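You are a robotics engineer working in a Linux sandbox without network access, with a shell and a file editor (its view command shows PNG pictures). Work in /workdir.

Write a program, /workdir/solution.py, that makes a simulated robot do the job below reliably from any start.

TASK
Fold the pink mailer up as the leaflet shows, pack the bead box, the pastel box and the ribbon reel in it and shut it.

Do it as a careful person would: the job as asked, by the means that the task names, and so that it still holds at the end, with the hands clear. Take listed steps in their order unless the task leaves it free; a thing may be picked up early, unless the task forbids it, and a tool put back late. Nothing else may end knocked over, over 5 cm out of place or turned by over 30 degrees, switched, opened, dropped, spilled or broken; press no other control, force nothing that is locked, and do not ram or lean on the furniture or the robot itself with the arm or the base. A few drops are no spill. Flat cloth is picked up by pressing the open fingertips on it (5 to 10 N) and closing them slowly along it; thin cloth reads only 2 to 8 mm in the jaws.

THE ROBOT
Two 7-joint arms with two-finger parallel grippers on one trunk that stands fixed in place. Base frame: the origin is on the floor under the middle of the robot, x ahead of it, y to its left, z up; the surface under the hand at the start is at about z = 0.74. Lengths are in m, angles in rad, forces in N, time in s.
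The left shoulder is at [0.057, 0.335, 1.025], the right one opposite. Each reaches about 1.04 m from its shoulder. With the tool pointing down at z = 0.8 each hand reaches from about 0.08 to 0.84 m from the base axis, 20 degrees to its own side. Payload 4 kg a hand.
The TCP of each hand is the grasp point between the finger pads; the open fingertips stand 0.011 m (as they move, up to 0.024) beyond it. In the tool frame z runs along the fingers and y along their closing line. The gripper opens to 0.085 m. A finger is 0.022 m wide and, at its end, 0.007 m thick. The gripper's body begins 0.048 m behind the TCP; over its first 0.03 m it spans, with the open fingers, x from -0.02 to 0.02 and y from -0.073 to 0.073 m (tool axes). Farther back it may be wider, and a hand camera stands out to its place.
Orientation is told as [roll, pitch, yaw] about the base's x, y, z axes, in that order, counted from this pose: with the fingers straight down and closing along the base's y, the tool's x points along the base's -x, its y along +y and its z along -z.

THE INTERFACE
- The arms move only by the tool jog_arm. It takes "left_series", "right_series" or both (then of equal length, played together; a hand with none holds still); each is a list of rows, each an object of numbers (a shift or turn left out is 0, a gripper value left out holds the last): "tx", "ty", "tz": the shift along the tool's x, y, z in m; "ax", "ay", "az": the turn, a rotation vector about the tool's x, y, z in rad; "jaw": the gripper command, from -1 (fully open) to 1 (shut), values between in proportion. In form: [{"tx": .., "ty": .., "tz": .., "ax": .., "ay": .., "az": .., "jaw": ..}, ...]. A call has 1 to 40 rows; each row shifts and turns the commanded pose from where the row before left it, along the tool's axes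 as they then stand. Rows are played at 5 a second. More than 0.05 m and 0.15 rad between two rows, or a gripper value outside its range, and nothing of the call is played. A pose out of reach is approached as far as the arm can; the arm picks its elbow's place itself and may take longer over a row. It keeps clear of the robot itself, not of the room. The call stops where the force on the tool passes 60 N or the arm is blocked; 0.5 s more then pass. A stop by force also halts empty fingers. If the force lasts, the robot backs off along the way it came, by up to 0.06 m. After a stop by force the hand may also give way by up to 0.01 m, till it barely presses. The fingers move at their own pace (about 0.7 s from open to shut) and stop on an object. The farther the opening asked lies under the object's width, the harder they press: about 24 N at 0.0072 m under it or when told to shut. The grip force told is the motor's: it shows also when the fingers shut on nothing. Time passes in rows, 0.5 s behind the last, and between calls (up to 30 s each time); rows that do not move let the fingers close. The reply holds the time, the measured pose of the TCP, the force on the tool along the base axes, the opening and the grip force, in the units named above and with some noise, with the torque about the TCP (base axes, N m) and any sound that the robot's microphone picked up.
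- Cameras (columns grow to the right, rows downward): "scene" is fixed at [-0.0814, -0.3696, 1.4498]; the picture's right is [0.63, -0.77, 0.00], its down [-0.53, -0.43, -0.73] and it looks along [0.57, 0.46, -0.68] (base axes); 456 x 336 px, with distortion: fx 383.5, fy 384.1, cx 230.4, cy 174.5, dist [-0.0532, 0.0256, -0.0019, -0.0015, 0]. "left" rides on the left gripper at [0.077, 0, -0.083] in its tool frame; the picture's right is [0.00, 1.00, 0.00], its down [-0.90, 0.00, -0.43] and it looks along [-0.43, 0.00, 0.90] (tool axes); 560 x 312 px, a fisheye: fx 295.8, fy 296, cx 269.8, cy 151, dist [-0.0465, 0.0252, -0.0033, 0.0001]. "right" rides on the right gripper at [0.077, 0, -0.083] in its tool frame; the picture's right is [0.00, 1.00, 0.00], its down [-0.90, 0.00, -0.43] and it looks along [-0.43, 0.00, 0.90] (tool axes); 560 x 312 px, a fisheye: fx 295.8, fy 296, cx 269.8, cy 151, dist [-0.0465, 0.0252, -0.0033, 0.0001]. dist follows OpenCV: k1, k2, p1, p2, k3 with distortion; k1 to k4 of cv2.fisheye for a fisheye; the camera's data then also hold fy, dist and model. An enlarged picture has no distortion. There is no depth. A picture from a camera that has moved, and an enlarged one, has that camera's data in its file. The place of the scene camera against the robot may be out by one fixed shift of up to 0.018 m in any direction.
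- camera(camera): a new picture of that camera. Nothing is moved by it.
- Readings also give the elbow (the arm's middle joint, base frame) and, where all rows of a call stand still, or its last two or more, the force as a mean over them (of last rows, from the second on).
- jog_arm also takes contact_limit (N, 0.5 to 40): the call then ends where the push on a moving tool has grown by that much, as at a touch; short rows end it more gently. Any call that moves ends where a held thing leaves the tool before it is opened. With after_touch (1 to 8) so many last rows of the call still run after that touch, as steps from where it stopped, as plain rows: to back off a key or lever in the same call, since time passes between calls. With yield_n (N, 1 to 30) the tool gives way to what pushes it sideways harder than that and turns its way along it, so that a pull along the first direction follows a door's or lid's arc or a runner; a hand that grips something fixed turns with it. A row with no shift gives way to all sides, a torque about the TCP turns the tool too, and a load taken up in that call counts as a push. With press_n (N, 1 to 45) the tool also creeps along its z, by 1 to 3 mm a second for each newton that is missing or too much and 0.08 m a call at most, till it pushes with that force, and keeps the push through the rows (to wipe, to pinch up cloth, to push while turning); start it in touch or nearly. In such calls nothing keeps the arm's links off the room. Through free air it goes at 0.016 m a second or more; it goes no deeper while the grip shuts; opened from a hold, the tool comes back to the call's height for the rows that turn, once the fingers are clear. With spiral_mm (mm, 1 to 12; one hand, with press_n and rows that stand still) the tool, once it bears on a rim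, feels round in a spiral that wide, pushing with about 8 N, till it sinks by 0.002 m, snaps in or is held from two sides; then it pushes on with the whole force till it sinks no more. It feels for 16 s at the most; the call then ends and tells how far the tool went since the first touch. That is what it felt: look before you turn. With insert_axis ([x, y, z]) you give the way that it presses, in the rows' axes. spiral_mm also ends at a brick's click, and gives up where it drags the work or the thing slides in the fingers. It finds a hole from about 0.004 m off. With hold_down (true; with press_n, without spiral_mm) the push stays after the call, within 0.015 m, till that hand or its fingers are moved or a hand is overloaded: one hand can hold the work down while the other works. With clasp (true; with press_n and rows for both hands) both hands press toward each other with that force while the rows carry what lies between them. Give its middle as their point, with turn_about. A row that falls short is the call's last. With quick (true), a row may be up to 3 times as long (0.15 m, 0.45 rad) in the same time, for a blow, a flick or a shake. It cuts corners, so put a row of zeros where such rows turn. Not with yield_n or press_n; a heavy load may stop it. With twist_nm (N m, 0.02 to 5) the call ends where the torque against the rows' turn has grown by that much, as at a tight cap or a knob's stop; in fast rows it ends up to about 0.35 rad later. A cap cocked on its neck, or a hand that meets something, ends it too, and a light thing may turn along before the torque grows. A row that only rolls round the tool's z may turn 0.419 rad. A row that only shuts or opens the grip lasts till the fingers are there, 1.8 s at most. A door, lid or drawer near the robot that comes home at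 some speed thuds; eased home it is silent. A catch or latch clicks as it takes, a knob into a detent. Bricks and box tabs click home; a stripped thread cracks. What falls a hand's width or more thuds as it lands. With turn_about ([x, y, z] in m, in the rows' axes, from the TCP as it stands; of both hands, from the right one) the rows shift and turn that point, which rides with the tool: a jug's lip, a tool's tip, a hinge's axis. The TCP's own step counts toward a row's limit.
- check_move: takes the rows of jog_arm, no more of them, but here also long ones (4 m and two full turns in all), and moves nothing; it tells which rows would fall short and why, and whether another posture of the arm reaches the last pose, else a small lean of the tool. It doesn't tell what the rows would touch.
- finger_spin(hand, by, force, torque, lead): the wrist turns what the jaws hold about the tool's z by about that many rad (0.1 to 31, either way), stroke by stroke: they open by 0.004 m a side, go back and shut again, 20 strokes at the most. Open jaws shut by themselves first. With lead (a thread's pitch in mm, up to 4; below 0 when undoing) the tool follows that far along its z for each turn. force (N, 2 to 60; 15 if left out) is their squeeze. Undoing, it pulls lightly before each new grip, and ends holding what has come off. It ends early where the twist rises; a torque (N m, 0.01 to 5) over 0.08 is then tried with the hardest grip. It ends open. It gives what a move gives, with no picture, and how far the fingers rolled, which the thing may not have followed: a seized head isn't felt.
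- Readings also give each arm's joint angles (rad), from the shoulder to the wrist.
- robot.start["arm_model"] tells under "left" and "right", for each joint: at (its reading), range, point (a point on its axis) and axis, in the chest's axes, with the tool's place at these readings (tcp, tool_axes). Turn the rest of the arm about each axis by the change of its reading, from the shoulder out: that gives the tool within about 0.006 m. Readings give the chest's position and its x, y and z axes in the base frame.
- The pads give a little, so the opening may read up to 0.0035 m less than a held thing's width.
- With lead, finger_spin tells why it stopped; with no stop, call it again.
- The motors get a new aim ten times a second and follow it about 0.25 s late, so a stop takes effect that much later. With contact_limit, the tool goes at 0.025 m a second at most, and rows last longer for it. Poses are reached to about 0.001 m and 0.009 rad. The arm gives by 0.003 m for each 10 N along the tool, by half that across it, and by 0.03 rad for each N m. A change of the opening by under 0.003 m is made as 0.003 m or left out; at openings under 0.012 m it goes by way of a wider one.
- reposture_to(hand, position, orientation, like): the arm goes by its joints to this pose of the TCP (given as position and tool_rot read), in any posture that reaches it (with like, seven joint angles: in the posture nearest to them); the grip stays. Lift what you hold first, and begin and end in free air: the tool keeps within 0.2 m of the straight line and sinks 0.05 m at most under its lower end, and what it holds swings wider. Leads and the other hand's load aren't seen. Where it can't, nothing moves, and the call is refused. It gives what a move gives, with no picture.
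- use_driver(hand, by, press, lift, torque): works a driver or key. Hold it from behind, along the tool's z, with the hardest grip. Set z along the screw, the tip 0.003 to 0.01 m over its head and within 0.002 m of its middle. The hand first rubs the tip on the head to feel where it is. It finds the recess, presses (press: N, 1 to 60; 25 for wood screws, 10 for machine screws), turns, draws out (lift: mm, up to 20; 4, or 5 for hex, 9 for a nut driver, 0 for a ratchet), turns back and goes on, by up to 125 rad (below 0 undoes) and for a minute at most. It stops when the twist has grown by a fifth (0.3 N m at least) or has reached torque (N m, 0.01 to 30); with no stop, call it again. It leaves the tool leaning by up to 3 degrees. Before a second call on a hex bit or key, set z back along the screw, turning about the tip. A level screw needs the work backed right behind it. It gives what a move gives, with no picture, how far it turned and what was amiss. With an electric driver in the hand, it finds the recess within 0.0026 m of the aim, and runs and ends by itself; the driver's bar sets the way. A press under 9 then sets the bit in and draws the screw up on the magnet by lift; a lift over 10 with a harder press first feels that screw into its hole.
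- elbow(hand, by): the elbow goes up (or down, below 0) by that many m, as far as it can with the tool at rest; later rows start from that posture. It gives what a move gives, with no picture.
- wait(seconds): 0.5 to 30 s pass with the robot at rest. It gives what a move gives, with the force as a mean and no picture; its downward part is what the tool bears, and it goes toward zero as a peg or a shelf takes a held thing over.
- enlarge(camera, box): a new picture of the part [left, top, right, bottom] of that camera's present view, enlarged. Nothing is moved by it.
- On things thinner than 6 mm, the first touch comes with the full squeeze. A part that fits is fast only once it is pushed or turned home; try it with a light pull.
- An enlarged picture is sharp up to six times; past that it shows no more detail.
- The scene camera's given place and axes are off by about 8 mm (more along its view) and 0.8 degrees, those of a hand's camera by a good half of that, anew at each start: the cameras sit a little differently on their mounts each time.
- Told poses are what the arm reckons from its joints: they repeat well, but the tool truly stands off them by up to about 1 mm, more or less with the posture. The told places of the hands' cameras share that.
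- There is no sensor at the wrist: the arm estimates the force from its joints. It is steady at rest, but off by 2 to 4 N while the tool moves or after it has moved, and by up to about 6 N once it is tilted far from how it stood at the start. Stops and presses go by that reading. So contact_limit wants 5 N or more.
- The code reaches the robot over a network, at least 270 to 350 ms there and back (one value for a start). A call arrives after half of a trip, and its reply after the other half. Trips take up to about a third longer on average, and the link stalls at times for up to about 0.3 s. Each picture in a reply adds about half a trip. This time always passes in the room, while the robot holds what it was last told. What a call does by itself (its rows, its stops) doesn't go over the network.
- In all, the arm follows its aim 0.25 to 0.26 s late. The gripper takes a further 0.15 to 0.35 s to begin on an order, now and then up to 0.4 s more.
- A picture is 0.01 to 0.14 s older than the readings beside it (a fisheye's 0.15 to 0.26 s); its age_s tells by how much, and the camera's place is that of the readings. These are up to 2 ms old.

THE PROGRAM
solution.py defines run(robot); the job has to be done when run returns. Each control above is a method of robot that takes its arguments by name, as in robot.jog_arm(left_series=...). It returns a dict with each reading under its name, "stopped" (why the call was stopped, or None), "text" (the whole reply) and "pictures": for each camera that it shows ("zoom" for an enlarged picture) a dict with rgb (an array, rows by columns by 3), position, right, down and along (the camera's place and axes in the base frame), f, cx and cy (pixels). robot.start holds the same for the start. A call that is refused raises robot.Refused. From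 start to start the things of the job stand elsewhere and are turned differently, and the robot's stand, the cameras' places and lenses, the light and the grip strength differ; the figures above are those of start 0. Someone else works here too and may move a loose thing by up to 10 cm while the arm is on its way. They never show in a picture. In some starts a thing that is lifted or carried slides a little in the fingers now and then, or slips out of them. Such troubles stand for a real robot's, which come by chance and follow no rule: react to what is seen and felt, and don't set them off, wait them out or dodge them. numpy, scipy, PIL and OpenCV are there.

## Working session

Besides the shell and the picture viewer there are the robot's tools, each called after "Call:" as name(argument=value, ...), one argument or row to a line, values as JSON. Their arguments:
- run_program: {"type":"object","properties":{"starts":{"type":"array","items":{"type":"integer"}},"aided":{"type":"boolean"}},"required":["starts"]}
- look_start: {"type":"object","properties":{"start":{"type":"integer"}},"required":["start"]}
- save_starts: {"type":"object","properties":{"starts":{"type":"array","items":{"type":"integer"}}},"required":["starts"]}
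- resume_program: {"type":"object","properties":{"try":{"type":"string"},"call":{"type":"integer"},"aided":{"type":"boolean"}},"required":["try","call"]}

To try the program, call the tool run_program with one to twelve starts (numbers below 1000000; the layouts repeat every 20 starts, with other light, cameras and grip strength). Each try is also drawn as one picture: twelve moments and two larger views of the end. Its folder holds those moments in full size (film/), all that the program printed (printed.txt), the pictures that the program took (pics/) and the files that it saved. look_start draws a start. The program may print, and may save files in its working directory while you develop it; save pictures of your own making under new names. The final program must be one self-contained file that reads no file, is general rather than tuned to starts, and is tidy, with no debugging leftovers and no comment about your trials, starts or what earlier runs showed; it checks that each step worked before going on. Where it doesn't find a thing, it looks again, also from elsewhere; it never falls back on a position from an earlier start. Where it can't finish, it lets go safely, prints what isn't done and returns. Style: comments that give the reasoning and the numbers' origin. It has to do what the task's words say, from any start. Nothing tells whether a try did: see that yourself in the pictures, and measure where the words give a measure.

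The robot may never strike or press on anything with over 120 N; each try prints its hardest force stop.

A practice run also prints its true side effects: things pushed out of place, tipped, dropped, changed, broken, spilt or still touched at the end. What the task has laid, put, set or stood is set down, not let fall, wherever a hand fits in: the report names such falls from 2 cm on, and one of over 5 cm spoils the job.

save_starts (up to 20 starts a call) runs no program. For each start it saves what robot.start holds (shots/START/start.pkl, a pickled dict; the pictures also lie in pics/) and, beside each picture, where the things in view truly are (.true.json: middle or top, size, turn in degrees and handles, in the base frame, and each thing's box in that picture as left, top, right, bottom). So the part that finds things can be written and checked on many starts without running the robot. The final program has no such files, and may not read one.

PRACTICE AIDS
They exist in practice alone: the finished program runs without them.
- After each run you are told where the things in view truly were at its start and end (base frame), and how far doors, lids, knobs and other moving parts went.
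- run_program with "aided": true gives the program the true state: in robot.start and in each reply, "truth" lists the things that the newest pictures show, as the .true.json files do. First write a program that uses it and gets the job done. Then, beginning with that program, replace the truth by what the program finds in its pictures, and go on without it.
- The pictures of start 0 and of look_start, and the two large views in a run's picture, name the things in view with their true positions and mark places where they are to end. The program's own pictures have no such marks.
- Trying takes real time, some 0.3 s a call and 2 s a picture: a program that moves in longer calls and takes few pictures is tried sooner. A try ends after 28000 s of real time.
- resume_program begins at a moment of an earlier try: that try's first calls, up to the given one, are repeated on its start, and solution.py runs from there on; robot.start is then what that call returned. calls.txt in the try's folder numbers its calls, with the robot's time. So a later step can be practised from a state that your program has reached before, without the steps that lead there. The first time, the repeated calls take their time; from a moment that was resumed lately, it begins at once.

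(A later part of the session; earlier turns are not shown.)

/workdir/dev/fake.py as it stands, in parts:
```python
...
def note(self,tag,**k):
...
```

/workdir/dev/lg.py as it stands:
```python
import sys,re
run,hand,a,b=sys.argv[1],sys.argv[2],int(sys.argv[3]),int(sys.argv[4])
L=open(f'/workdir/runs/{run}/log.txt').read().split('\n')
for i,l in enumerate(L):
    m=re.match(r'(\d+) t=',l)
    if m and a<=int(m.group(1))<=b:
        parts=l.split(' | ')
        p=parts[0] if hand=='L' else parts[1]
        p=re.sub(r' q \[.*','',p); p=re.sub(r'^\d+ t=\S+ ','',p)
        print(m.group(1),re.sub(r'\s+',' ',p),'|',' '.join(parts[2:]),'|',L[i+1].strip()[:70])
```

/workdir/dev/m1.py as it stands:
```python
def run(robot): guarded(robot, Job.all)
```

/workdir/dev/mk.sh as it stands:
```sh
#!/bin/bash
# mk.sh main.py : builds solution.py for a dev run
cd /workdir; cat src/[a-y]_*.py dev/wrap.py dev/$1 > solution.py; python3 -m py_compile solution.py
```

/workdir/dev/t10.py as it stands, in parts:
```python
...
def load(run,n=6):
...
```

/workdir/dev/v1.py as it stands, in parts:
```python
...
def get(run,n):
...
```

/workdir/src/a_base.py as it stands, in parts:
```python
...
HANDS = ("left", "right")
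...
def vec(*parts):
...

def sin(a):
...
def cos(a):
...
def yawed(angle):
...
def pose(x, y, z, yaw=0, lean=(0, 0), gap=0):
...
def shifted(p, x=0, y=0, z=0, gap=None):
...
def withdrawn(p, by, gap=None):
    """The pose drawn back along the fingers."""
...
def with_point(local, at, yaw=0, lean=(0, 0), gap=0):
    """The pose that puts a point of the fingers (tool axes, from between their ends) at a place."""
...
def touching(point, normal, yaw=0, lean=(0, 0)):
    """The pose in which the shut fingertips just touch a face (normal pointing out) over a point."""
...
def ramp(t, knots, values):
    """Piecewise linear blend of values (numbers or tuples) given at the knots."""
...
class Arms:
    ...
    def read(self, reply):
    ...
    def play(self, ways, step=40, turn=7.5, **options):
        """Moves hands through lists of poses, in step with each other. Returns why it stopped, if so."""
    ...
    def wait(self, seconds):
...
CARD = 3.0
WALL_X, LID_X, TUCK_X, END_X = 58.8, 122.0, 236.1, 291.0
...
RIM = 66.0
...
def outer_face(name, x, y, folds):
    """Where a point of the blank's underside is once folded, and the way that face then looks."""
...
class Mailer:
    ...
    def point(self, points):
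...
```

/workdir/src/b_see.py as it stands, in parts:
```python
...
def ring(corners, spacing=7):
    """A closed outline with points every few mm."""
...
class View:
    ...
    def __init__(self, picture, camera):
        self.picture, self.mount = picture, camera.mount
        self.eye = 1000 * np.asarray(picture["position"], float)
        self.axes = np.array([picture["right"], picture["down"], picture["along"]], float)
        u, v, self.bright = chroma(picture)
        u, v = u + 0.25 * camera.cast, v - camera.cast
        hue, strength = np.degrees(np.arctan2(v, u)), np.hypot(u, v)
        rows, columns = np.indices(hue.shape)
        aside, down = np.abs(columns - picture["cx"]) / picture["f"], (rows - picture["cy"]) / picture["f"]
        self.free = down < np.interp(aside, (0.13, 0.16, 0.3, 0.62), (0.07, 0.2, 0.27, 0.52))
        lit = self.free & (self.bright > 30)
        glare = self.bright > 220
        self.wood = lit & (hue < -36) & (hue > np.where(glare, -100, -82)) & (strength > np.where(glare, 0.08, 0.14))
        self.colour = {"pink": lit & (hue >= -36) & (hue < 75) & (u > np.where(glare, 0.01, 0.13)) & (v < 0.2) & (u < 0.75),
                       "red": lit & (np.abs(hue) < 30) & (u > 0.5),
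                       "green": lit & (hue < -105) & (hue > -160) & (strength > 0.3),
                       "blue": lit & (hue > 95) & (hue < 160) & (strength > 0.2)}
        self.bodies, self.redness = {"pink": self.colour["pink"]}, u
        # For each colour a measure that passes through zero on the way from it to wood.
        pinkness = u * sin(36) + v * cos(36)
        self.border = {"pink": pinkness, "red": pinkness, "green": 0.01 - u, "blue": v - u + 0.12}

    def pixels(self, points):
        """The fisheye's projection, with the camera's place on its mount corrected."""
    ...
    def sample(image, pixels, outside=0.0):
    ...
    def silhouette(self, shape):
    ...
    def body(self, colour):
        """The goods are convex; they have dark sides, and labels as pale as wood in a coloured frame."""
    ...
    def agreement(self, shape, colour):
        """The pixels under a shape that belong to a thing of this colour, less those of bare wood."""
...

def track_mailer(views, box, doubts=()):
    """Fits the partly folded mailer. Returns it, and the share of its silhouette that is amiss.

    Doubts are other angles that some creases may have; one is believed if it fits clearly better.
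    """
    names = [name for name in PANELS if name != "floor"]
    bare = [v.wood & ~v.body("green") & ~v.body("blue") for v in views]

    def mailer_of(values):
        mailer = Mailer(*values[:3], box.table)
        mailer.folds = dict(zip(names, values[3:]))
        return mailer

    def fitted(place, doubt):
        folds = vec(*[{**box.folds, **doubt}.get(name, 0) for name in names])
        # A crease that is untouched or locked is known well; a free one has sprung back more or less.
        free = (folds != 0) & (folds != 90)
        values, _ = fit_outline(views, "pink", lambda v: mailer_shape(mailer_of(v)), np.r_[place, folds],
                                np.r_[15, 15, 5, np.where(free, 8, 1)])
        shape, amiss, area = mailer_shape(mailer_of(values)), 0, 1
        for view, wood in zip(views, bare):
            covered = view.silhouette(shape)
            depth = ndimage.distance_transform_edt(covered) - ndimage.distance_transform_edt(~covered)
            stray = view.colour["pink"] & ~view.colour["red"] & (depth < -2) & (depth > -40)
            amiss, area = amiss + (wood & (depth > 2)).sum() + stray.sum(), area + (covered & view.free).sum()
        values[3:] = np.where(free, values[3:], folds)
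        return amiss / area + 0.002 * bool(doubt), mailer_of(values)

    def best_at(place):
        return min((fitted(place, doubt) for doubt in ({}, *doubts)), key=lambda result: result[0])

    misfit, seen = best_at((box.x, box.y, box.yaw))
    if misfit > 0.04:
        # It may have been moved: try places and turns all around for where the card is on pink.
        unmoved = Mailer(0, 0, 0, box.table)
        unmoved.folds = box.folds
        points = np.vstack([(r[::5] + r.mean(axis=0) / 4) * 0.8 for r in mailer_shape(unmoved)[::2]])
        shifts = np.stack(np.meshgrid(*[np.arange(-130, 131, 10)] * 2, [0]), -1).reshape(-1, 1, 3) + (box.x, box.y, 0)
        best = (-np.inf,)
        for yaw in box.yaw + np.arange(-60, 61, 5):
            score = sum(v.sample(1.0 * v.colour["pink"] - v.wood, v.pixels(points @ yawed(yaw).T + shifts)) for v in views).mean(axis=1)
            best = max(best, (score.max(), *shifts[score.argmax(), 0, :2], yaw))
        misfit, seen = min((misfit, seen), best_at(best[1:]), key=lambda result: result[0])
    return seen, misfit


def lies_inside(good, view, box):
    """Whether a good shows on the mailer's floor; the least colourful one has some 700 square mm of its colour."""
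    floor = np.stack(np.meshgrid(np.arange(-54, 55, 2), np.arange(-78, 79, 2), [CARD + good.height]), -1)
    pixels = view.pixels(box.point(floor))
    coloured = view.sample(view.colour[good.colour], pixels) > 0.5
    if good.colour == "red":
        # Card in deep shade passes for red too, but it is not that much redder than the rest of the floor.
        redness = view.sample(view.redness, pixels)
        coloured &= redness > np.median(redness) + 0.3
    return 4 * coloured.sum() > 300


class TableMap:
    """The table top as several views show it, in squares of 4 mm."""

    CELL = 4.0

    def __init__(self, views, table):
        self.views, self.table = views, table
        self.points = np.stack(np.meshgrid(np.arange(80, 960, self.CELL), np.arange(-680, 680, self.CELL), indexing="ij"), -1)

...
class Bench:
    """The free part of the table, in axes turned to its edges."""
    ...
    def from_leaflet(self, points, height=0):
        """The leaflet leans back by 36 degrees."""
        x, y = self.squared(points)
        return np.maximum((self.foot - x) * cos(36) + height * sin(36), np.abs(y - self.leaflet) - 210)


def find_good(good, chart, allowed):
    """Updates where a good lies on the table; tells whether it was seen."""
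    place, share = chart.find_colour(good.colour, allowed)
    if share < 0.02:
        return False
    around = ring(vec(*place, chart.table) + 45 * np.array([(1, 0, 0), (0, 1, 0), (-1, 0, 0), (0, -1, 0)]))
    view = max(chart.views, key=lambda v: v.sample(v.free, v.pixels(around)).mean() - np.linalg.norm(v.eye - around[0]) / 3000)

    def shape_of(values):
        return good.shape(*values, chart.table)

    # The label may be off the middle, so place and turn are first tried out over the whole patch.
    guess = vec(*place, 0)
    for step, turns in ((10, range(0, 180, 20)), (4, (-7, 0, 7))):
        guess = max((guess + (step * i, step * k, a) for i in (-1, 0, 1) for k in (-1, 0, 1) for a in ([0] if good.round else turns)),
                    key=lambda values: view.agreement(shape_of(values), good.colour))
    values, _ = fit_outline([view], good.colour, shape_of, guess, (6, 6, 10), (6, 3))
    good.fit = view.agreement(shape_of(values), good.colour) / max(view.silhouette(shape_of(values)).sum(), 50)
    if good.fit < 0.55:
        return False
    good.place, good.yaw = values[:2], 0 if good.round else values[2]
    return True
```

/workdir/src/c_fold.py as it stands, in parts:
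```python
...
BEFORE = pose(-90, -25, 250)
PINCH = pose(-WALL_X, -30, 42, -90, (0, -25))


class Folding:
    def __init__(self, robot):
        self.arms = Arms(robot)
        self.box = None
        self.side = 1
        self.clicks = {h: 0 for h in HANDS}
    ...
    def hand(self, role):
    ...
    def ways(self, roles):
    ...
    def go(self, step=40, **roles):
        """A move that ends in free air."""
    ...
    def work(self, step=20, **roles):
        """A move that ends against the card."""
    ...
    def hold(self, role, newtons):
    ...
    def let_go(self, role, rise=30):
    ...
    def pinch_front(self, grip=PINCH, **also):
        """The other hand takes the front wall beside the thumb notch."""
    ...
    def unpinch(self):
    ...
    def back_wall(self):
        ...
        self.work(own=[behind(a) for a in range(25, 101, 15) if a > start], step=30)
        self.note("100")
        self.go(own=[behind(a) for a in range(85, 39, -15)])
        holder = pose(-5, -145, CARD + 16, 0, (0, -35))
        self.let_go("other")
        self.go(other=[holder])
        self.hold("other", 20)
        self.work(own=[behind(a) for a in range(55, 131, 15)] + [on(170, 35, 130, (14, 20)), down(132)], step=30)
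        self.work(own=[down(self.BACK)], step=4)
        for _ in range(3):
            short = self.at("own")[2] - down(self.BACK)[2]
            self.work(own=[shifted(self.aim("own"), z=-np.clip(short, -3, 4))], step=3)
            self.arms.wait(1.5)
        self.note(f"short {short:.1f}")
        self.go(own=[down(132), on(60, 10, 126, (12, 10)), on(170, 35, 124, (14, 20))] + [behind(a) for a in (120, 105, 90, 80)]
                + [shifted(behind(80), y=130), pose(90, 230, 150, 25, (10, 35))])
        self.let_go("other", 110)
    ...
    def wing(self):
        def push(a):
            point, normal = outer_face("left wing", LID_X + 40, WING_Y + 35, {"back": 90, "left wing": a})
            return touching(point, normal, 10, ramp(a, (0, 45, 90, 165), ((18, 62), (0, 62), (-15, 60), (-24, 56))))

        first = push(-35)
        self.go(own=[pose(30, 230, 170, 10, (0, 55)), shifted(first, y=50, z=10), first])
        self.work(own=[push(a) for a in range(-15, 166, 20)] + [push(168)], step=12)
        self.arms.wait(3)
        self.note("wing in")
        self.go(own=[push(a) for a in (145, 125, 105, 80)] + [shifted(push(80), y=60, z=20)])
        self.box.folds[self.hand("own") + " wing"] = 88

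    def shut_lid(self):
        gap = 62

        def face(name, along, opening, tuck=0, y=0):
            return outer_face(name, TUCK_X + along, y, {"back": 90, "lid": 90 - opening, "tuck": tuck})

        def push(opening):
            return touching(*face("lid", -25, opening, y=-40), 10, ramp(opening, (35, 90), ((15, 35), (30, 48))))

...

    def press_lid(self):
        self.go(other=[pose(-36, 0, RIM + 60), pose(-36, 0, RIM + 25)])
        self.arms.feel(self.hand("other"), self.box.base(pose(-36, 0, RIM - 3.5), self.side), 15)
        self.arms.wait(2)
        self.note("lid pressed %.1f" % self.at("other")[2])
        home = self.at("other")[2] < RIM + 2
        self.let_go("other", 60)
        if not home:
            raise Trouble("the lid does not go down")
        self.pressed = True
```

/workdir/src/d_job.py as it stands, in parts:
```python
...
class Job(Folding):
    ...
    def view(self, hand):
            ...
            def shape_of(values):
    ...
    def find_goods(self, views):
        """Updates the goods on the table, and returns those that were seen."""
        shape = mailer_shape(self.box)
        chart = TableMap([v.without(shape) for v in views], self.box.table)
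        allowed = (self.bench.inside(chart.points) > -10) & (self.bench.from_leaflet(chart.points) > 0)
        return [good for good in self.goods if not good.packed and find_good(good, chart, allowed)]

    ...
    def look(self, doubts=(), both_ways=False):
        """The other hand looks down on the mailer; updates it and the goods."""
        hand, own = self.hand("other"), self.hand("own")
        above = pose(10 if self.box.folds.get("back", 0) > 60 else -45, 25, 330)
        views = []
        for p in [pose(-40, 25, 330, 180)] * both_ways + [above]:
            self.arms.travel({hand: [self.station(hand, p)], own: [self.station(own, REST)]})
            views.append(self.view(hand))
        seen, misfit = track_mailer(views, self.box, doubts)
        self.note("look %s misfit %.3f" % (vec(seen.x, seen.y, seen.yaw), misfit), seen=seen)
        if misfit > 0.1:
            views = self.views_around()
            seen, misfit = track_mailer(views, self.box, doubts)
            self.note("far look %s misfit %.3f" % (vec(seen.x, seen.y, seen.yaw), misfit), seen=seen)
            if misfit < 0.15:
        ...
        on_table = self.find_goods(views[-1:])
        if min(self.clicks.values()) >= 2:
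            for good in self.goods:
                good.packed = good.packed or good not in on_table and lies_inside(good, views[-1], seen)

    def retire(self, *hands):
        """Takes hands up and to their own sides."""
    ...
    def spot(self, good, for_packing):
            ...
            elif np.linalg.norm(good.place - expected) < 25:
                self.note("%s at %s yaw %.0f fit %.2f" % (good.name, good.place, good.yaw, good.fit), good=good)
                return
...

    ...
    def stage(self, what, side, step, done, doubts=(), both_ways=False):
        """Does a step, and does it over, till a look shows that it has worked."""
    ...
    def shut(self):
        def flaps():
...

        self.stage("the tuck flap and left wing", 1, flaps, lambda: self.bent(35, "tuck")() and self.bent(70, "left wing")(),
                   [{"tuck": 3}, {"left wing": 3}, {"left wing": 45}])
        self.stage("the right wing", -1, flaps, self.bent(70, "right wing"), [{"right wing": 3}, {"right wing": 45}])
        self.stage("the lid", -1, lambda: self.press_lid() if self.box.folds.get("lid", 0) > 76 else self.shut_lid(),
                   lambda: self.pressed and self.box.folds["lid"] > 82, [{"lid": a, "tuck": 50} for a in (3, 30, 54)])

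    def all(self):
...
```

View /workdir/dev/a.png

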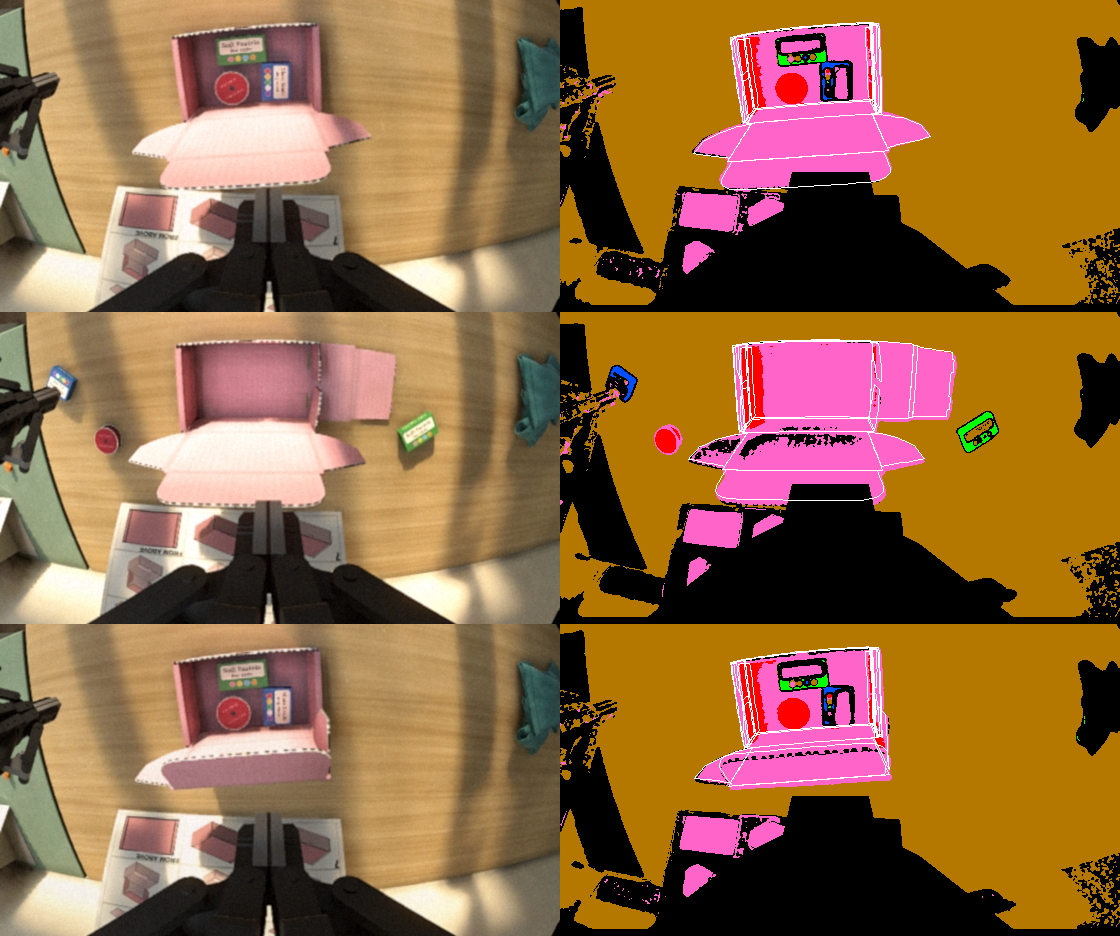

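```bash
cd /workdir; cp src/c_fold.py dev/c_fold_036.py; cp src/d_job.py dev/d_job_036.py; cp src/b_see.py dev/b_see_036.py
python3 - <<'E'
import re
def sub(path, old, new):
    s=open(path).read(); assert s.count(old)==1,(path,old,s.count(old)); open(path,'w').write(s.replace(old,new))
B='src/b_see.py'
sub(B,'''        self.bodies, self.redness = {"pink": self.colour["pink"]}, u
''','''        self.bodies, self.ratios = {"pink": self.colour["pink"]}, (u, v)
''')
s=open(B).read()
a=s.index('def lies_inside'); b=s.index('class TableMap')
s=s[:a]+'''def lies_inside(good, view, box):
    """Whether a good shows on the mailer's floor.

    The pink walls tint all in there, so colours are told against the floor's own. A good then
    has 650 square mm or more of its colour, and the others' labels have less than 60 of it.
    """
    floor = np.stack(np.meshgrid(np.arange(-54, 55, 2), np.arange(-78, 79, 2), [CARD + good.height]), -1)
    u, v = (view.sample(ratio, view.pixels(box.point(floor))) for ratio in view.ratios)
    u, v = u - np.median(u), v - np.median(v)
    coloured = {"red": u > 0.3, "green": (u < -0.35) & (v < -0.2), "blue": (u < -0.25) & (v > 0.1)}
    return 4 * coloured[good.colour].sum() > 300


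'''+s[b:]
open(B,'w').write(s)
sub(B,'''    good.fit = view.agreement(shape_of(values), good.colour) / max(view.silhouette(shape_of(values)).sum(), 50)
    if good.fit < 0.55:
        return False
''','''    covered = view.silhouette(shape_of(values))
    area = max(covered.sum(), 50)
    # Even with its label a good is a sixth or more of its own colour; the rim of a green mat is not.
    if view.agreement(shape_of(values), good.colour) < 0.5 * area or view.colour[good.colour][covered].sum() < 0.1 * area:
        return False
''')
sub(B,'def track_mailer(views, box, doubts=()):','def track_mailer(views, box, bench, doubts=()):')
sub(B,'''    bare = [v.wood & ~v.body("green") & ~v.body("blue") for v in views]
''','''    bare = [v.wood & ~v.body("green") & ~v.body("blue") for v in views]
    # The leaflet's drawings of the mailer are pink too.
    card = [v.colour["pink"] & ~v.colour["red"] & ~v.silhouette(bench.leaflet_shape(box.table)) for v in views]
''')
sub(B,'''        for view, wood in zip(views, bare):''','''        for view, wood, pink in zip(views, bare, card):''')
sub(B,'''            stray = view.colour["pink"] & ~view.colour["red"] & (depth < -2) & (depth > -40)''','''            stray = pink & (depth < -2) & (depth > -40)''')
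sub(B,'''    misfit, seen = best_at((box.x, box.y, box.yaw))
    if misfit > 0.04:
''','''    misfit, seen = best_at((box.x, box.y, box.yaw))
    for name in ("back", "lid"):
        # Ten degrees in a crease under the lid take its far end out of the fit's reach.
        if misfit > 0.02 and seen.folds[name] not in (0, 90):
            others = [fitted((seen.x, seen.y, seen.yaw), {**seen.folds, name: seen.folds[name] + a}) for a in (-10, 10)]
            misfit, seen = min((misfit, seen), *others, key=lambda result: result[0])
    if misfit > 0.04:
''')
sub(B,'''        return np.maximum((self.foot - x) * cos(36) + height * sin(36), np.abs(y - self.leaflet) - 210)
''','''        return np.maximum((self.foot - x) * cos(36) + height * sin(36), np.abs(y - self.leaflet) - 210)

    def leaflet_shape(self, table):
        """It is 300 mm high; 30 mm are added to each side, as its place is known only roughly."""
        corners = [(self.foot + up * sin(36), self.leaflet + y, table + up * cos(36))
                   for up, y in ((0, -240), (0, 240), (300, 240), (300, -240))]
        return [ring(corners, 30) @ yawed(self.yaw).T]
''')
D='src/d_job.py'
s=open(D).read()
s=s.replace('track_mailer(views, self.box, doubts)','track_mailer(views, self.box, self.bench, doubts)')
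open(D,'w').write(s)
sub(D,'''        return [good for good in self.goods if not good.packed and find_good(good, chart, allowed)]''','''        return [good for good in self.goods if find_good(good, chart, allowed)]''')
sub(D,'''        if min(self.clicks.values()) >= 2:
            for good in self.goods:
                good.packed = good.packed or good not in on_table and lies_inside(good, views[-1], seen)
''','''        if min(self.clicks.values()) >= 2:
            for good in self.goods:
                good.packed = lies_inside(good, views[-1], seen) or good.packed and good not in on_table
''')
sub(D,'''yaw %.0f fit %.2f" % (good.name, good.place, good.yaw, good.fit)''','''yaw %.0f" % (good.name, good.place, good.yaw)''')
sub(D,'''        self.stage("the lid", -1, lambda: self.press_lid() if self.box.folds.get("lid", 0) > 76 else self.shut_lid(),
                   lambda: self.pressed and self.box.folds["lid"] > 82, [{"lid": a, "tuck": 50} for a in (3, 30, 54)])
''','''        self.stage("the lid", -1, lid, lambda: self.pressed and self.box.folds["lid"] > 82,
                   [{"lid": a, "tuck": 60} for a in (3, 30, 54)])
''')
sub(D,'''        self.stage("the tuck flap and left wing"''','''        def lid():
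            if self.box.folds.get("lid", 0) > 76:
                self.press_lid()
            elif self.lower_lid():
                self.tuck_in()
            else:
                for self.side in (1, -1):
                    self.retire(*HANDS)
                    self.pinch_front()
                    self.wing()
                    self.unpinch()

        self.stage("the tuck flap and left wing"''')
C='src/c_fold.py'
sub(C,'''        self.work(own=[push(a) for a in range(-15, 166, 20)] + [push(168)], step=12)
        self.arms.wait(3)
''','''        self.work(own=[push(a) for a in range(-15, 166, 20)] + [push(177)], step=12)
        self.arms.wait(6)
''')
sub(C,'''        self.go(own=[push(a) for a in (145, 125, 105, 80)] + [shifted(push(80), y=60, z=20)])
        self.box.folds[self.hand("own") + " wing"] = 88
''','''        self.go(own=[push(a) for a in (145, 125, 105, 80)] + [shifted(push(80), y=60, z=20)])
        self.box.folds[self.hand("own") + " wing"] = 92
''')
s=open(C).read()
a=s.index('    def shut_lid'); b=s.index('    def press_lid')
s=s[:a]+'''    def lower_lid(self):
        """Tells whether the wings went in between the walls."""
        def push(opening):
            return touching(*lid_face("lid", -25, opening, y=-40), 10, ramp(opening, (35, 90), ((15, 35), (30, 48))))

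        self.go(other=[BEFORE, shifted(STEADY, x=-20, y=-50, z=60), shifted(STEADY, y=-10, z=15), STEADY],
                own=[pose(70, 200, 200, 10, (20, 40)), shifted(push(102), x=15, y=170), shifted(push(102), x=15), push(102)])
        self.hold("other", 16)
        way = self.ways({"own": [push(a) for a in range(90, 35, -9)]})
        caught = self.arms.play(way, step=12, contact_limit=14) and self.box.folds.get("lid", 0) < 20
        self.note("lid 36 caught %s" % bool(caught))
        if caught:
            self.go(own=[push(102), shifted(push(102), x=15, y=170), pose(30, 230, 200, 10, (10, 40))])
            self.let_go("other", 60)
            return False
        self.go(own=[push(50), push(62), push(72), shifted(push(72), x=10, y=40, z=55)])
        return True

    def tuck_in(self):
        gap = 62

        def vee(opening, tuck):
            front = lid_face("tuck", 28, opening, tuck)[0]
            along = optimize.brentq(lambda s: np.linalg.norm(lid_face("lid", -s, opening)[0] - front) - gap, 0, 110)
            rear = lid_face("lid", -along, opening)[0]
            return pose(*(front + rear) / 2, 90, (np.degrees(np.arctan2(front[2] - rear[2], rear[0] - front[0])), 0), gap)

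        def last(opening):
            return with_point((0, -42.5, 0), lid_face("lid", -gap - 2, opening)[0], 90, (6, 0), 85)

        self.go(own=[pose(0, 45, 195, 90, (22, 0), gap)])
        backstop = touching(vec(WALL_X + CARD / 2 + 0.5, -2, 48), vec(1, 0, 0), 0, (26, -58))
        beside = [shifted(backstop, x=-10, y=-145, z=35), shifted(backstop, x=12, y=-115, z=10), shifted(backstop, x=8)]
        self.go(other=[shifted(STEADY, z=3), withdrawn(STEADY, 70)] + beside + [backstop])
        self.work(own=[vee(a, t) for a, t in ((54, 64), (46, 80), (40, 98), (35, 115))], step=10)
        self.note("vee 35")
        self.work(own=[vee(a, 115) for a in (29, 23, 18)], step=5)
        self.note("vee 18")
        self.work(own=[last(9)] * 3, step=5)
        self.note("last 9")
        self.work(own=[last(a) for a in (4, 0, -3)], step=5)
        self.note("down")
        self.arms.wait(4)
        self.let_go("own", 70)
        self.go(other=beside[::-1] + [shifted(beside[0], y=-30, z=60)])
        self.box.folds.update({"lid": 87, "tuck": 90, "left wing": 90, "right wing": 90})

'''+s[b:]
s=s.replace('''PINCH = pose(-WALL_X, -30, 42, -90, (0, -25))
''','''PINCH = pose(-WALL_X, -30, 42, -90, (0, -25))
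STEADY = with_point((0, -7, 0), (-33, -88, RIM + 8), 0, (0, -38))


def lid_face(name, along, opening, tuck=0, y=0):
    """A point on the outside of lid or tuck flap, measured from the crease between them."""
    return outer_face(name, TUCK_X + along, y, {"back": 90, "lid": 90 - opening, "tuck": tuck})
''')
s=s.replace('self.BACK','152')
open(C,'w').write(s)
E
cat dev/fake.py | head -70; grep -n "shut_lid\|track_mailer" dev/*.py | grep -v _03
```

```text
# runs solution.py against the kinematic stand-in: fake.py layout [y] [-v]
import sys,os,json,glob; sys.path.insert(0,'/workdir/dev'); sys.path.insert(0,'/workdir'); os.chdir('/tmp')
import chk, solution as S, numpy as np
L=int(sys.argv[1]); T={}
for f in glob.glob(f'/workdir/shots/{L}/pics/*.true.json'):
    for t in json.load(open(f))['things']: T[t['name']]=t
B=json.load(open('/workdir/dev/bench.json'))[str(L)]
F=chk.Fake(740.5); F.leaf=B[2:]
S.Arms.check_grips=lambda s:None
S.Folding.touch=lambda s,r,depth=25:(s.work(**{r:[S.shifted(s.aim(r),z=-{36:24}.get(depth,9 if r=='own' else 12))]}),s.at(r)[2])[1]
def feel(s,h,t,limit=6):
    s.play({h:[t]},step=4); return limit!=8
S.Arms.feel=feel
def note(self,tag,**k):
    F.tag=tag
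    if 'plan' in tag or 'trouble' in tag: print(L,tag)
def survey(s):
    for h in S.HANDS: s.arms.straighten(h,S.mirrored(S.pose(450,250,1000,30),S.SIDE[h]))
    s.overview(); m=T['pink mailer']; s.box=S.Mailer(m['centre'][0]*1e3,m['centre'][1]*1e3,S.wrap(m['yaw']+90),740)
    s.chart=S.TableMap([],740); s.bench=S.Bench(0,*B)
    for g in s.goods: g.place=np.array(T[g.name]['centre'][:2])*1e3; g.yaw=T[g.name]['yaw']+90*('pastel' in g.name); g.fit=1
S.Dev.note=note; S.Dev.survey=survey; S.Dev.view=lambda s,h:None
S.track_mailer=lambda v,b,d=():(b,0); S.Job.find_goods=lambda s,v:s.lying(); S.lies_inside=lambda g,v,b:g.place is None
take=S.Folding.take
def tk(s,g,p):
    rep=F.rep
    def r(*a):
        o=rep(*a); k=s.hand('own')+'_finger_gap'; o[k]=max(o[k],p[6]/1000); return o
    F.rep=r; take(s,g,p); F.rep=rep
S.Folding.take=tk
if len(sys.argv)>2:
    mr=S.Job.choose_place
    def m(s):
        mr(s); s.flat[1]=s.upright[1]=float(sys.argv[2])
    S.Job.choose_place=m
def fw(s):
    F.push=True; fw0(s); F.push=False
fw0=S.Folding.front_wall; S.Folding.front_wall=fw
rep0=F.rep
def rep1(*a):
    o=rep0(*a); o['heard']='click, click'
    if getattr(F,'push',0) and F.tag.startswith('bite'): o['left_force']=[-15,0,0]
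    return o
F.rep=rep1
if hasattr(S,'FAKE'): S.FAKE(F)
S.run(F); print('time',round(F.clock),'calls',F.n)
dev/fake.py:23:S.track_mailer=lambda v,b,d=():(b,0); S.Job.find_goods=lambda s,v:s.lying(); S.lies_inside=lambda g,v,b:g.place is None
dev/m2.py:19:    j.shut_lid()
dev/m3.py:7:    j.shut_lid()
```

```bash
cd /workdir; sed -i 's/S.track_mailer=lambda v,b,d=()/S.track_mailer=lambda v,b,bench,d=()/' dev/fake.py; sed -i '/BACK = 152/d' dev/wrap.py; dev/mk.sh m1.py
sed -i 's/^if hasattr(S,.FAKE.): S.FAKE(F)/if os.environ.get("CATCH"):\n    ll=S.Folding.lower_lid; pl=S.Arms.play\n    def ll2(s):\n        first=not hasattr(s,"c"); s.c=1\n        if first: S.Arms.play=lambda a,w,step=40,turn=7.5,**o:(pl(a,{h:x[:3] for h,x in w.items()},step,turn,**o),"x")[1] if o.get("contact_limit")==14 else pl(a,w,step,turn,**o)\n        r=ll(s); S.Arms.play=pl; return r\n    S.Folding.lower_lid=ll2/' dev/fake.py
(CATCH=1 python3 dev/fake.py 3 > /tmp/f3.txt 2>&1 &  python3 dev/fake.py 7 > /tmp/f7.txt 2>&1; wait); tail -20 /tmp/f3.txt /tmp/f7.txt
cat > dev/t14.py <<'E'
# re-track all looks of a run with the current code
exec(open('/workdir/dev/v1.py').read().split("if __name__")[0])
import os,time
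for run in sys.argv[1:]:
    out=[]
    for f in sorted(glob.glob(f'/workdir/runs/{run}/state*.pkl')):
        n=f[-7:-4]; S=pickle.load(open(f,'rb'))
        try: v,box,T=get(run,n)
        except Exception: continue
        t=time.time(); seen,m=track_mailer([v],box,Bench(**S['bench']))
        c=np.array(T['pink mailer']['centre'][:2])*1e3
        out.append('%s:%.3f(%.0f,%.0f;B%.0f)'%(n,m,seen.x-c[0],seen.y-c[1],seen.folds['back'])+('*%.0fs'%(time.time()-t) if time.time()-t>3 else ''))
    print(run,' '.join(out))
E
python3 dev/t14.py 036_start7 036_start3 & python3 dev/t14.py 036_start10 036_start0; wait
```

```text
036_start7 014:0.002(1,-1;B0) 028:0.002(2,-1;B0) 036:0.008(1,-0;B0) 053:0.010(2,-1;B0) 086:0.007(1,-1;B89) 099:0.007(1,0;B79) 101:0.009(1,0;B79) 115:0.008(1,1;B79) 128:0.006(-1,0;B80) 158:0.004(-0,0;B85) 183:0.005(-2,0;B90) 208:0.004(0,1;B90) 210:0.002(1,-1;B90) 237:0.002(3,-0;B90) 248:0.002(3,0;B90) 276:0.002(3,-0;B90) 289:0.000(3,-2;B90) 291:0.000(1,-0;B90) 305:0.000(1,-0;B90) 362:0.001(1,-0;B90) 439:0.002(1,-0;B90) 525:0.002(1,-0;B90)
036_start3 014:0.005(1,-0;B0) 030:0.005(1,-0;B0) 038:0.000(1,1;B0) 055:0.000(2,1;B0) 086:0.005(1,0;B91) 092:0.006(1,-0;B85) 105:0.007(1,-0;B81) 107:0.006(2,1;B81) 120:0.006(2,1;B80) 150:0.007(1,1;B90) 153:0.004(1,-0;B90) 180:0.006(3,-0;B90) 193:0.001(3,-0;B90) 262:0.002(3,-0;B90) 331:0.001(3,0;B90) 400:0.001(2,0;B90) 469:0.001(2,-0;B90) 482:0.000(1,-0;B90) 484:0.000(2,2;B90) 497:0.003(2,2;B90) 499:0.001(2,-0;B90) 513:0.003(2,0;B90) 515:0.004(3,2;B90) 521:0.004(2,1;B90) 530:0.003(3,1;B90) 545:0.055(1,1;B90) 560:0.000(2,2;B90) 566:0.000(2,2;B90)
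036_start10 014:0.005(1,0;B0) 030:0.005(1,-0;B0) 039:0.010(1,-0;B0) 056:0.012(1,0;B0) 087:0.009(1,-1;B91) 093:0.007(0,-1;B87) 106:0.006(1,-1;B81) 108:0.004(1,1;B81) 121:0.004(0,0;B80) 151:0.000(1,1;B90) 153:0.001(0,0;B90) 180:0.000(1,-0;B90) 193:0.000(2,-0;B90) 207:0.000(3,-1;B90) 209:0.000(2,0;B90) 222:0.001(3,1;B90) 224:0.000(3,-1;B90) 238:0.000(4,-0;B90) 240:0.001(3,1;B90) 249:0.001(4,0;B90) 264:0.021(-0,1;B90) 279:0.000(1,-0;B90) 285:0.000(2,0;B90)
036_start0 014:0.004(1,0;B0) 025:0.003(1,1;B0) 039:0.000(0,0;B0) 047:0.006(0,0;B0) 064:0.008(1,-0;B0) 095:0.006(0,-0;B91) 101:0.005(-0,0;B86) 114:0.005(0,-1;B81) 116:0.004(1,0;B81) 129:0.004(1,0;B81) 159:0.054(2,1;B86) 184:0.000(1,1;B90) 186:0.000(1,0;B90) 213:0.118(2,-0;B90) 240:0.000(3,0;B90) 256:0.000(3,1;B90) 281:0.000(4,-0;B90) 294:0.000(3,1;B90) 296:0.000(2,1;B90) 311:0.004(3,1;B90) 313:0.004(3,0;B90) 327:0.004(3,-0;B90) 329:0.011(3,0;B90) 335:0.007(3,2;B90) 344:0.010(3,1;B90) 359:0.066(-0,2;B90) 374:0.000(3,1;B90) 380:0.000(3,1;B90)tail: option used in invalid context -- 2
```

```bash
cd /workdir; cat /tmp/f3.txt; cat /tmp/f7.txt; grep -E 'look|trouble|pressed|shut gap' runs/036_start0/notes.txt | cut -c1-200 | sed -n 8,24p
```

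```text
3 plan [363.   0.] [450.   0.] ['pastel box']
time 680 calls 244
7 plan [500.   0.] [500.   0.] ['bead box']
time 589 calls 218
#101 look [451.9   0.3   0.1] misfit 0.043 t=None fL -2,-0,1 fR -1,4,-0 | M 452,0,0 y0 t0 | BW86 FW82 LBE-17 RBE-17 || F84 B86 LBE-18 RBE-18
#114 look [452.7  -0.8   0.2] misfit 0.025 t=None fL -0,-1,0 fR -2,2,-1 | M 453,0,0 y0 t0 | BW81 FW82 LBE81 LFE84 RBE-17 || F84 B81 LFE81 LBE85 RBE-18
#116 look [454.1   0.2   0.1] misfit 0.041 t=None fL 0,-0,-1 fR -1,3,2 | M 453,0,0 y0 t0 | BW81 FW82 LBE81 LFE84 RBE-17 || F84 B81 LFE81 LBE86 RBE-18
#129 look [455.3   0.4   0.1] misfit 0.026 t=None fL 0,1,-0 fR -0,2,-1 | M 455,0,0 y0 t0 | BW81 FW82 LBE81 LFE84 RBE84 RFE85 || F85 B80 LFE82 LBE86 RFE82 RBE88
#150 shut gap 16.0 t=367.9 fL -1,-3,7 fR -2,5,-4 | M 456,-3,4 y0 t2 | BW86 LBE80 LFE84 RWT78
#155 pressed t=379.4 fL -1,0,4 fR -1,0,2 | M 456,0,0 y0 t0 | BW86 LBE80 LFE84 RFE85 RIW60 ROW52 RWT58
#159 look [458.1   0.8   0. ] misfit 0.058 t=None fL -0,2,-2 fR 0,1,-1 | M 456,0,0 y0 t0 | BW86 FW82 LBE80 LFE84 RBE84 RFE85 RIW56 ROW51 RWT58 || F84 B86 LFE82 LBE86 RFE82 RBE89 RO54 RT55 RI58
#175 shut gap 9.1 t=428.4 fL -3,-0,3 fR 0,1,-6 | M 459,-1,3 y0 t1 | BW85 LBE80 LFE84 RIW110 RWT70
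#180 pressed t=440.1 fL 0,0,1 fR -1,2,0 | M 458,0,0 y0 t0 | BW88 LBE80 LFE84 RWT85
#184 look [459.2   0.9  -0.1] misfit 0.052 t=None fL 0,1,-1 fR -2,2,-2 | M 458,0,0 y0 t0 | BW88 LBE80 LFE84 RWT85 || LFE82 LBE89
#186 look [459.3   0.4   0. ] misfit 0.047 t=None fL 1,0,1 fR -2,3,0 | M 458,0,0 y0 t0 | BW88 LBE80 LFE84 RWT85 || LFE82 LBE88
#204 shut gap 3.2 t=492.5 fL 1,-4,-4 fR -1,1,16 | M 462,-2,4 y0 t3 | BW89 LBE80 RWT85
#209 pressed t=504.3 fL 2,2,4 fR -0,2,13 | M 462,-2,4 y0 t3 | BW89 LBE80 LFE84 RWT85
#213 look [461.2  -3.4  -0.2] misfit 0.046 t=None fL 0,-1,-1 fR -2,2,-2 | M 459,-3,0 y-1 t0 | BW89 LBE80 LFE84 RWT85 || LFE82 LBE90 LO-0 LT6 LI-4
#231 shut gap 16.0 t=554.0 fL 1,-1,-2 fR -2,4,4 | M 462,0,5 y0 t3 | BW88 LWT77 RWT85
#236 pressed t=566.7 fL 0,0,1 fR 0,1,-0 | M 462,-3,1 y0 t0 | BW88 RWT85
#240 look [464.   -2.8  -0.1] misfit 0.051 t=None fL 1,-2,-0 fR -1,2,-1 | M 461,-3,0 y0 t0 | BW89 RWT85 || 
```

```bash
cd /workdir; python3 dev/lg.py 036_start0 R 187 196; python3 dev/lg.py 036_start0 L 189 205; echo; python3 dev/lg.py 036_start0 L 218 237
```

```text
187 R aim [400.5 -29.6 781.8 -90. 0. -25. 45. ] off [-0.3 -1. -0.5 0.1 0. 0. 0.6] f [ 0.1 1.4 -0.2] | M 458,0,0 y0 t0 BW88 LBE80 LFE84 RWT85 | 
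188 R aim [400.5 -29.6 781.8 -90. 0. -25. 0. ] off [ 0.1 -0.1 -0.6 0. -0.2 0.1 2.9] f [-0.7 1.5 -1.2] | M 460,0,1 y0 t0 BW88 LBE80 LFE84 RWT85 | 
189 R aim [400.5 -29.6 781.8 -90. 0. -25. 0. ] off [-0.1 0. -0.7 0.2 -0. 0.1 2.9] f [-0.8 1.8 -0.6] | M 460,1,1 y0 t0 BW88 LBE80 LFE84 RWT85 | 
190 R aim [398.3 -42.6 796.7 -89.7 -2.9 -40. 0. ] off [ 0.2 0.2 -0.4 0.1 -0.1 -0. 3.2] f [-2.8 1.1 1. ] | M 460,-16,3 y-1 t2 BW88 LBE80 LFE84 RWT85 | 
191 R aim [398.3 -42.6 796.7 -89.7 -2.9 -40. 0. ] off [ 0.3 0.2 -0.4 0.1 0.1 -0.1 3.2] f [-2.6 2.3 1.9] | M 460,-16,2 y-1 t2 BW88 LBE80 LFE84 RWT85 | 
192 R aim [398.3 -29.6 781.7 -89.3 -2.8 -25. 0. ] off [ 2.4 -2.3 7. -0.2 -0.5 -0.2 3.2] f [-1.2 -5.1 18.4] | M 462,-6,2 y0 t2 BW89 LBE80 LFE84 RWT85 | 
193 R aim [398.3 -29.6 781.7 -89.3 -2.8 -25. 0. ] off [ 2.4 -1.9 6.9 -0.1 -0.5 -0.3 3.2] f [-1. -4.5 19.3] | M 462,-5,2 y0 t2 BW89 LBE80 LFE84 RWT85 | 
194 R aim [398.3 -29.6 781.7 -89.3 -2.8 -25. 0. ] off [ 2.6 -1.5 6.5 -0.1 -0.5 -0.3 3.2] f [-1. -3.9 17. ] | M 462,-5,2 y0 t2 BW89 LBE80 LFE84 RWT85 | 
195 R aim [398.3 -29.6 781.7 -89.3 -2.8 -25. 0. ] off [ 2.6 -1.1 6.5 -0.1 -0.5 -0.4 3.2] f [-0.8 -3.4 16.8] | M 462,-5,3 y0 t2 BW89 LBE80 LFE84 RWT85 | 
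196 R aim [398.3 -29.6 781.7 -89.3 -2.8 -25. 0. ] off [ 2.6 -1. 6.5 -0.1 -0.5 -0.4 3.2] f [-0.9 -3.5 18.6] | M 462,-5,3 y0 t2 BW89 LBE80 LFE84 RWT85 | 
189 L aim [451.2 247.4 766.8 15. -0. 56. 0. ] off [ 0.1 -0.5 0.3 -0.3 0.5 0.4 0. ] f [-1.9 0.2 2.3] | M 460,1,1 y0 t0 BW88 LBE80 LFE84 RWT85 | 
190 L aim [451.3 247.2 766.9 14.9 0.2 56.1 0. ] off [ 0.1 -0.5 0.1 -0.1 0.2 -0. 0. ] f [-2.2 0.2 3.2] | M 460,-16,3 y-1 t2 BW88 LBE80 LFE84 RWT85 | 
191 L aim [451.2 192.4 766.8 15. -0. 56. 0. ] off [ 0.2 -0.1 -0.3 0. -0.2 -0.3 0. ] f [-1.6 1.1 1.1] | M 460,-16,2 y-1 t2 BW88 LBE80 LFE84 RWT85 | 
192 L aim [451.2 192.4 766.8 15. -0. 56. 0. ] off [ 0.1 -0. 0. 0. -0.2 -0.3 0. ] f [-2.2 -0.4 1.4] | M 462,-6,2 y0 t2 BW89 LBE80 LFE84 RWT85 | 
193 L aim [451.2 101.2 851.1 0. -0. 40. 0. ] off [ 0.6 -0.1 0.6 0.2 -0.1 -0.3 0. ] f [-2.3 -0.7 1. ] | M 462,-5,2 y0 t2 BW89 LBE80 LFE84 RWT85 | 
194 L aim [451.2 66.6 842.6 0. -0. 30. 0. ] off [ 0.6 -0.4 -0.3 0.1 0.1 0. 0. ] f [-2.2 -0.5 1.1] | M 462,-5,2 y0 t2 BW89 LBE80 LFE84 RWT85 | 
195 L aim [451.2 72.3 792. 0. -0. 22. 54.8] off [ 0.3 0.1 0. 0.2 0. 0. -0.5] f [-2. 0.1 2.2] | M 462,-5,3 y0 t2 BW89 LBE80 LFE84 RWT85 | 
196 L aim [451.2 71.3 787.1 0. -0. 17.4 52.3] off [ 0.5 0.4 0.1 0. -0.4 -0. -0.6] f [ 0. -0.1 -0.8] | M 462,-5,3 y0 t2 BW89 LBE80 LFE84 RWT85 | 
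197 L aim [451.2 71.7 780.9 0. -0. 14.9 50.8] off [ 0.4 0.3 -0.1 0.1 0. 0. 0.9] f [-0.4 0.8 -0.3] | M 462,-5,3 y0 t2 BW89 LBE80 LFE84 RWT85 | 
198 L aim [451.2 72.8 774.7 0. -0. 12.3 48. ] off [ 0.3 0.6 -0.2 -0. 0. -0.2 0.5] f [-1.4 0.7 -0.2] | M 462,-5,3 y0 t2 BW89 LBE80 LFE84 RWT85 | 
199 L aim [451.2 74.6 768.8 0. -0. 9.7 43.8] off [ 0.1 0.2 0.1 -0. 0.1 -0.4 1.8] f [0. 1.1 0.4] | M 462,-5,3 y0 t2 BW89 LBE80 LFE84 RWT85 | 
200 L aim [451.2 77.2 763.4 0. -0. 7.1 38.4] off [-0.2 0.4 -0.3 -0. 0. -0.2 0. ] f [-0.8 0.5 0.4] | M 462,-4,3 y0 t2 BW89 LBE80 LFE84 RWT85 | 
201 L aim [451.2 81.9 765.1 0. -0. 4.6 28.8] off [ 0.9 0.3 -0. -0. 0. -0.4 -0.5] f [ 0.2 1. -0.3] | M 462,-4,3 y0 t2 BW89 LBE80 LFE84 RWT85 | 
202 L aim [451.2 86. 768.2 0. -0. 2. 20.4] off [ 0.4 0.2 -0.2 -0. -0.1 -0.1 -0.1] f [ 0.2 -1. -0.8] | M 462,-4,3 y0 t2 BW89 LBE80 LFE84 RWT85 | 
203 L aim [451.2 89.4 772.3 0. -0. 2. 13.6] off [ 0. -0. -0.6 -0. 0.1 -0.3 0.1] f [ 0.6 -0.1 -1.8] | M 462,-4,3 y0 t2 BW89 LBE80 LFE84 RWT85 | 
204 L aim [451.2 90.4 776.8 0. 0. 0. 0. ] off [-0.3 -1.4 -2.7 0.3 -0.2 0.1 3.2] f [ 1.3 -4.1 -4.1] | M 462,-2,4 y0 t3 BW89 LBE80 RWT85 | 
205 L aim [451.2 90.4 767.8 0. 0. 0. 0. ] off [ 1.2 -1.8 4.7 0.1 0.3 0.1 3.2] f [-0.1 -3.1 7.4] | M 462,-2,2 y0 t1 BW89 LBE80 RWT85 | 

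218 L aim [453.8 188.7 766.8 14.8 0.2 56. 0. ] off [-0.6 0.3 -0.6 0.1 0.2 -0.3 0. ] f [-1.6 0.5 1.1] | M 462,-8,27 y0 t15 BW89 LBE80 LFE84 RWT85 | 
219 L aim [453.8 188.7 766.8 14.8 0.2 56. 0. ] off [-0.6 0.7 -0.5 0. 0.1 -0.2 0. ] f [-1.8 -0.5 0.4] | M 462,-4,4 y0 t3 BW89 LBE80 LFE84 LIW8 LOW16 LWT9 RWT85 | 
220 L aim [453.5 97.5 851.1 -0.2 0.1 40. 0. ] off [ 0.1 -0.1 -0.5 0. -0.1 -0.3 0. ] f [ 0.4 1.7 -0.5] | M 462,-4,3 y0 t3 BW89 LIW5 LOW84 LWT6 RWT85 | 
221 L aim [453.4 62.9 842.6 -0.2 0.1 30. 0. ] off [ 0.2 0.5 0. 0.2 0.1 -0.4 0. ] f [0.1 2.7 1.8] | M 462,-4,3 y0 t2 BW89 LIW13 LWT27 RWT85 | 
222 L aim [453.4 68.6 792. -0.2 0.1 22. 54.8] off [-0.2 0.3 0.1 0.1 0.2 0.2 0.5] f [-0.7 -0.6 4. ] | M 461,-3,1 y0 t0 BW89 LIW11 LWT83 RWT85 | 
223 L aim [453.4 67.5 787.1 -0.2 0.1 17.4 52.3] off [-0.3 0.5 -1.2 0.2 0.2 -0.2 0.1] f [-1.1 -1.2 2.8] | M 461,-3,1 y0 t0 BW89 LIW10 LWT95 RWT85 | 
224 L aim [453.4 67.9 780.9 -0.2 0. 14.9 50.8] off [-0.2 0.4 -0.9 0.2 0.2 -0.2 1.6] f [-2.8 -0.8 3.5] | M 462,-3,1 y0 t0 BW89 LIW13 LWT99 RWT85 | 
225 L aim [453.4 69. 774.7 -0.2 0. 12.3 48. ] off [-0. 0.6 -0.2 0.2 -0.1 -0.1 0.8] f [-0.2 0.2 3.2] | M 461,-3,1 y0 t0 BW89 LIW22 LWT100 RWT85 | 
226 L aim [453.4 70.9 768.8 -0.2 0. 9.7 43.8] off [-0.6 0.7 -0.9 -0.2 0.2 -0. 0.3] f [-0.6 -1.9 2.9] | M 461,-3,1 y0 t0 BW88 LIW33 LWT100 RWT85 | 
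227 L aim [453.4 73.4 763.4 -0.2 0. 7.1 38.4] off [-0.1 0.6 -0.7 0.2 -0. -0. 0.7] f [-1.2 -1. 2.5] | M 461,-3,1 y0 t0 BW88 LIW44 LWT100 RWT85 | 
228 L aim [453.5 78.1 765.1 -0.2 0. 4.6 28.8] off [-0. 0.2 -1.5 0.2 0.4 -0.3 -0.9] f [ 0. -1.3 -1.3] | M 462,-2,2 y0 t1 BW88 LIW55 LWT99 RWT85 | 
229 L aim [453.5 82.3 768.2 -0.2 0. 2. 20.4] off [-0.6 0.2 -1.5 0.3 -0. -0.2 2. ] f [ 0.9 -1.4 -0.8] | M 462,-2,2 y0 t1 BW88 LIW64 LWT98 RWT85 | 
230 L aim [453.5 85.7 772.3 -0.2 0. 2. 13.6] off [-0.6 -1.1 -1.6 0.1 0.1 0.2 6.7] f [ 0.6 -4.1 -0.3] | M 462,0,4 y0 t2 BW88 LIW74 RWT85 | 
231 L aim [453.5 86.7 776.8 -0.2 0. 0. 0. ] off [-0.3 -0. -2.1 0.3 0.2 0.1 16. ] f [ 1.2 -1.1 -1.7] | M 462,0,5 y0 t3 BW88 LWT77 RWT85 | 
232 L aim [453.5 86.7 767.8 -0.2 0. 0. 0. ] off [-0.5 -0.6 0.3 0.3 0.5 0.5 16. ] f [-2.1 -2.5 3.6] | M 462,-2,2 y0 t1 BW88 LWT77 RWT85 | 
233 L aim [453.5 86.7 758.8 -0.2 0. 0. 0. ] off [ 0. -0.5 8.1 0.3 0.2 0.2 15.6] f [-3.7 1.5 20.4] | M 462,-2,0 y0 t0 BW88 LIW96 LWT76 RWT85 | 
234 L aim [453.5 86.7 751.8 -0.2 0. 0. 13. ] off [ 0.2 0.9 -0.6 0.2 -0. -0.3 0.1] f [-1.1 -1. 0.4] | M 462,-3,2 y0 t1 BW88 LIW99 LWT80 RWT85 | heard: click, click
235 L aim [453.5 86.7 816.8 -0.2 0. 0. 0. ] off [ 0.4 0.6 0.3 0.2 0.2 -0.3 0. ] f [-0.5 -0.5 0.6] | M 462,-3,2 y0 t2 BW88 LIW99 LWT80 RWT85 | 
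236 L aim [453.5 86.7 794.8 -0.2 0. 0. 0. ] off [ 1.8 -0.7 11.5 0.2 -0.3 -0.1 0. ] f [0.3 0.2 1.4] | M 462,-3,1 y0 t0 BW88 RWT85 | stopped in row 6 (left hand): the force on the tool changed by as much
237 L aim [455.3 85.9 866.3 0. -0.3 -0.1 0. ] off [-1.2 1.4 -0.5 -0. 0.2 -0.2 0. ] f [-0.9 -0.1 -2. ] | M 462,-3,2 y0 t1 BW88 RWT85 | 
```

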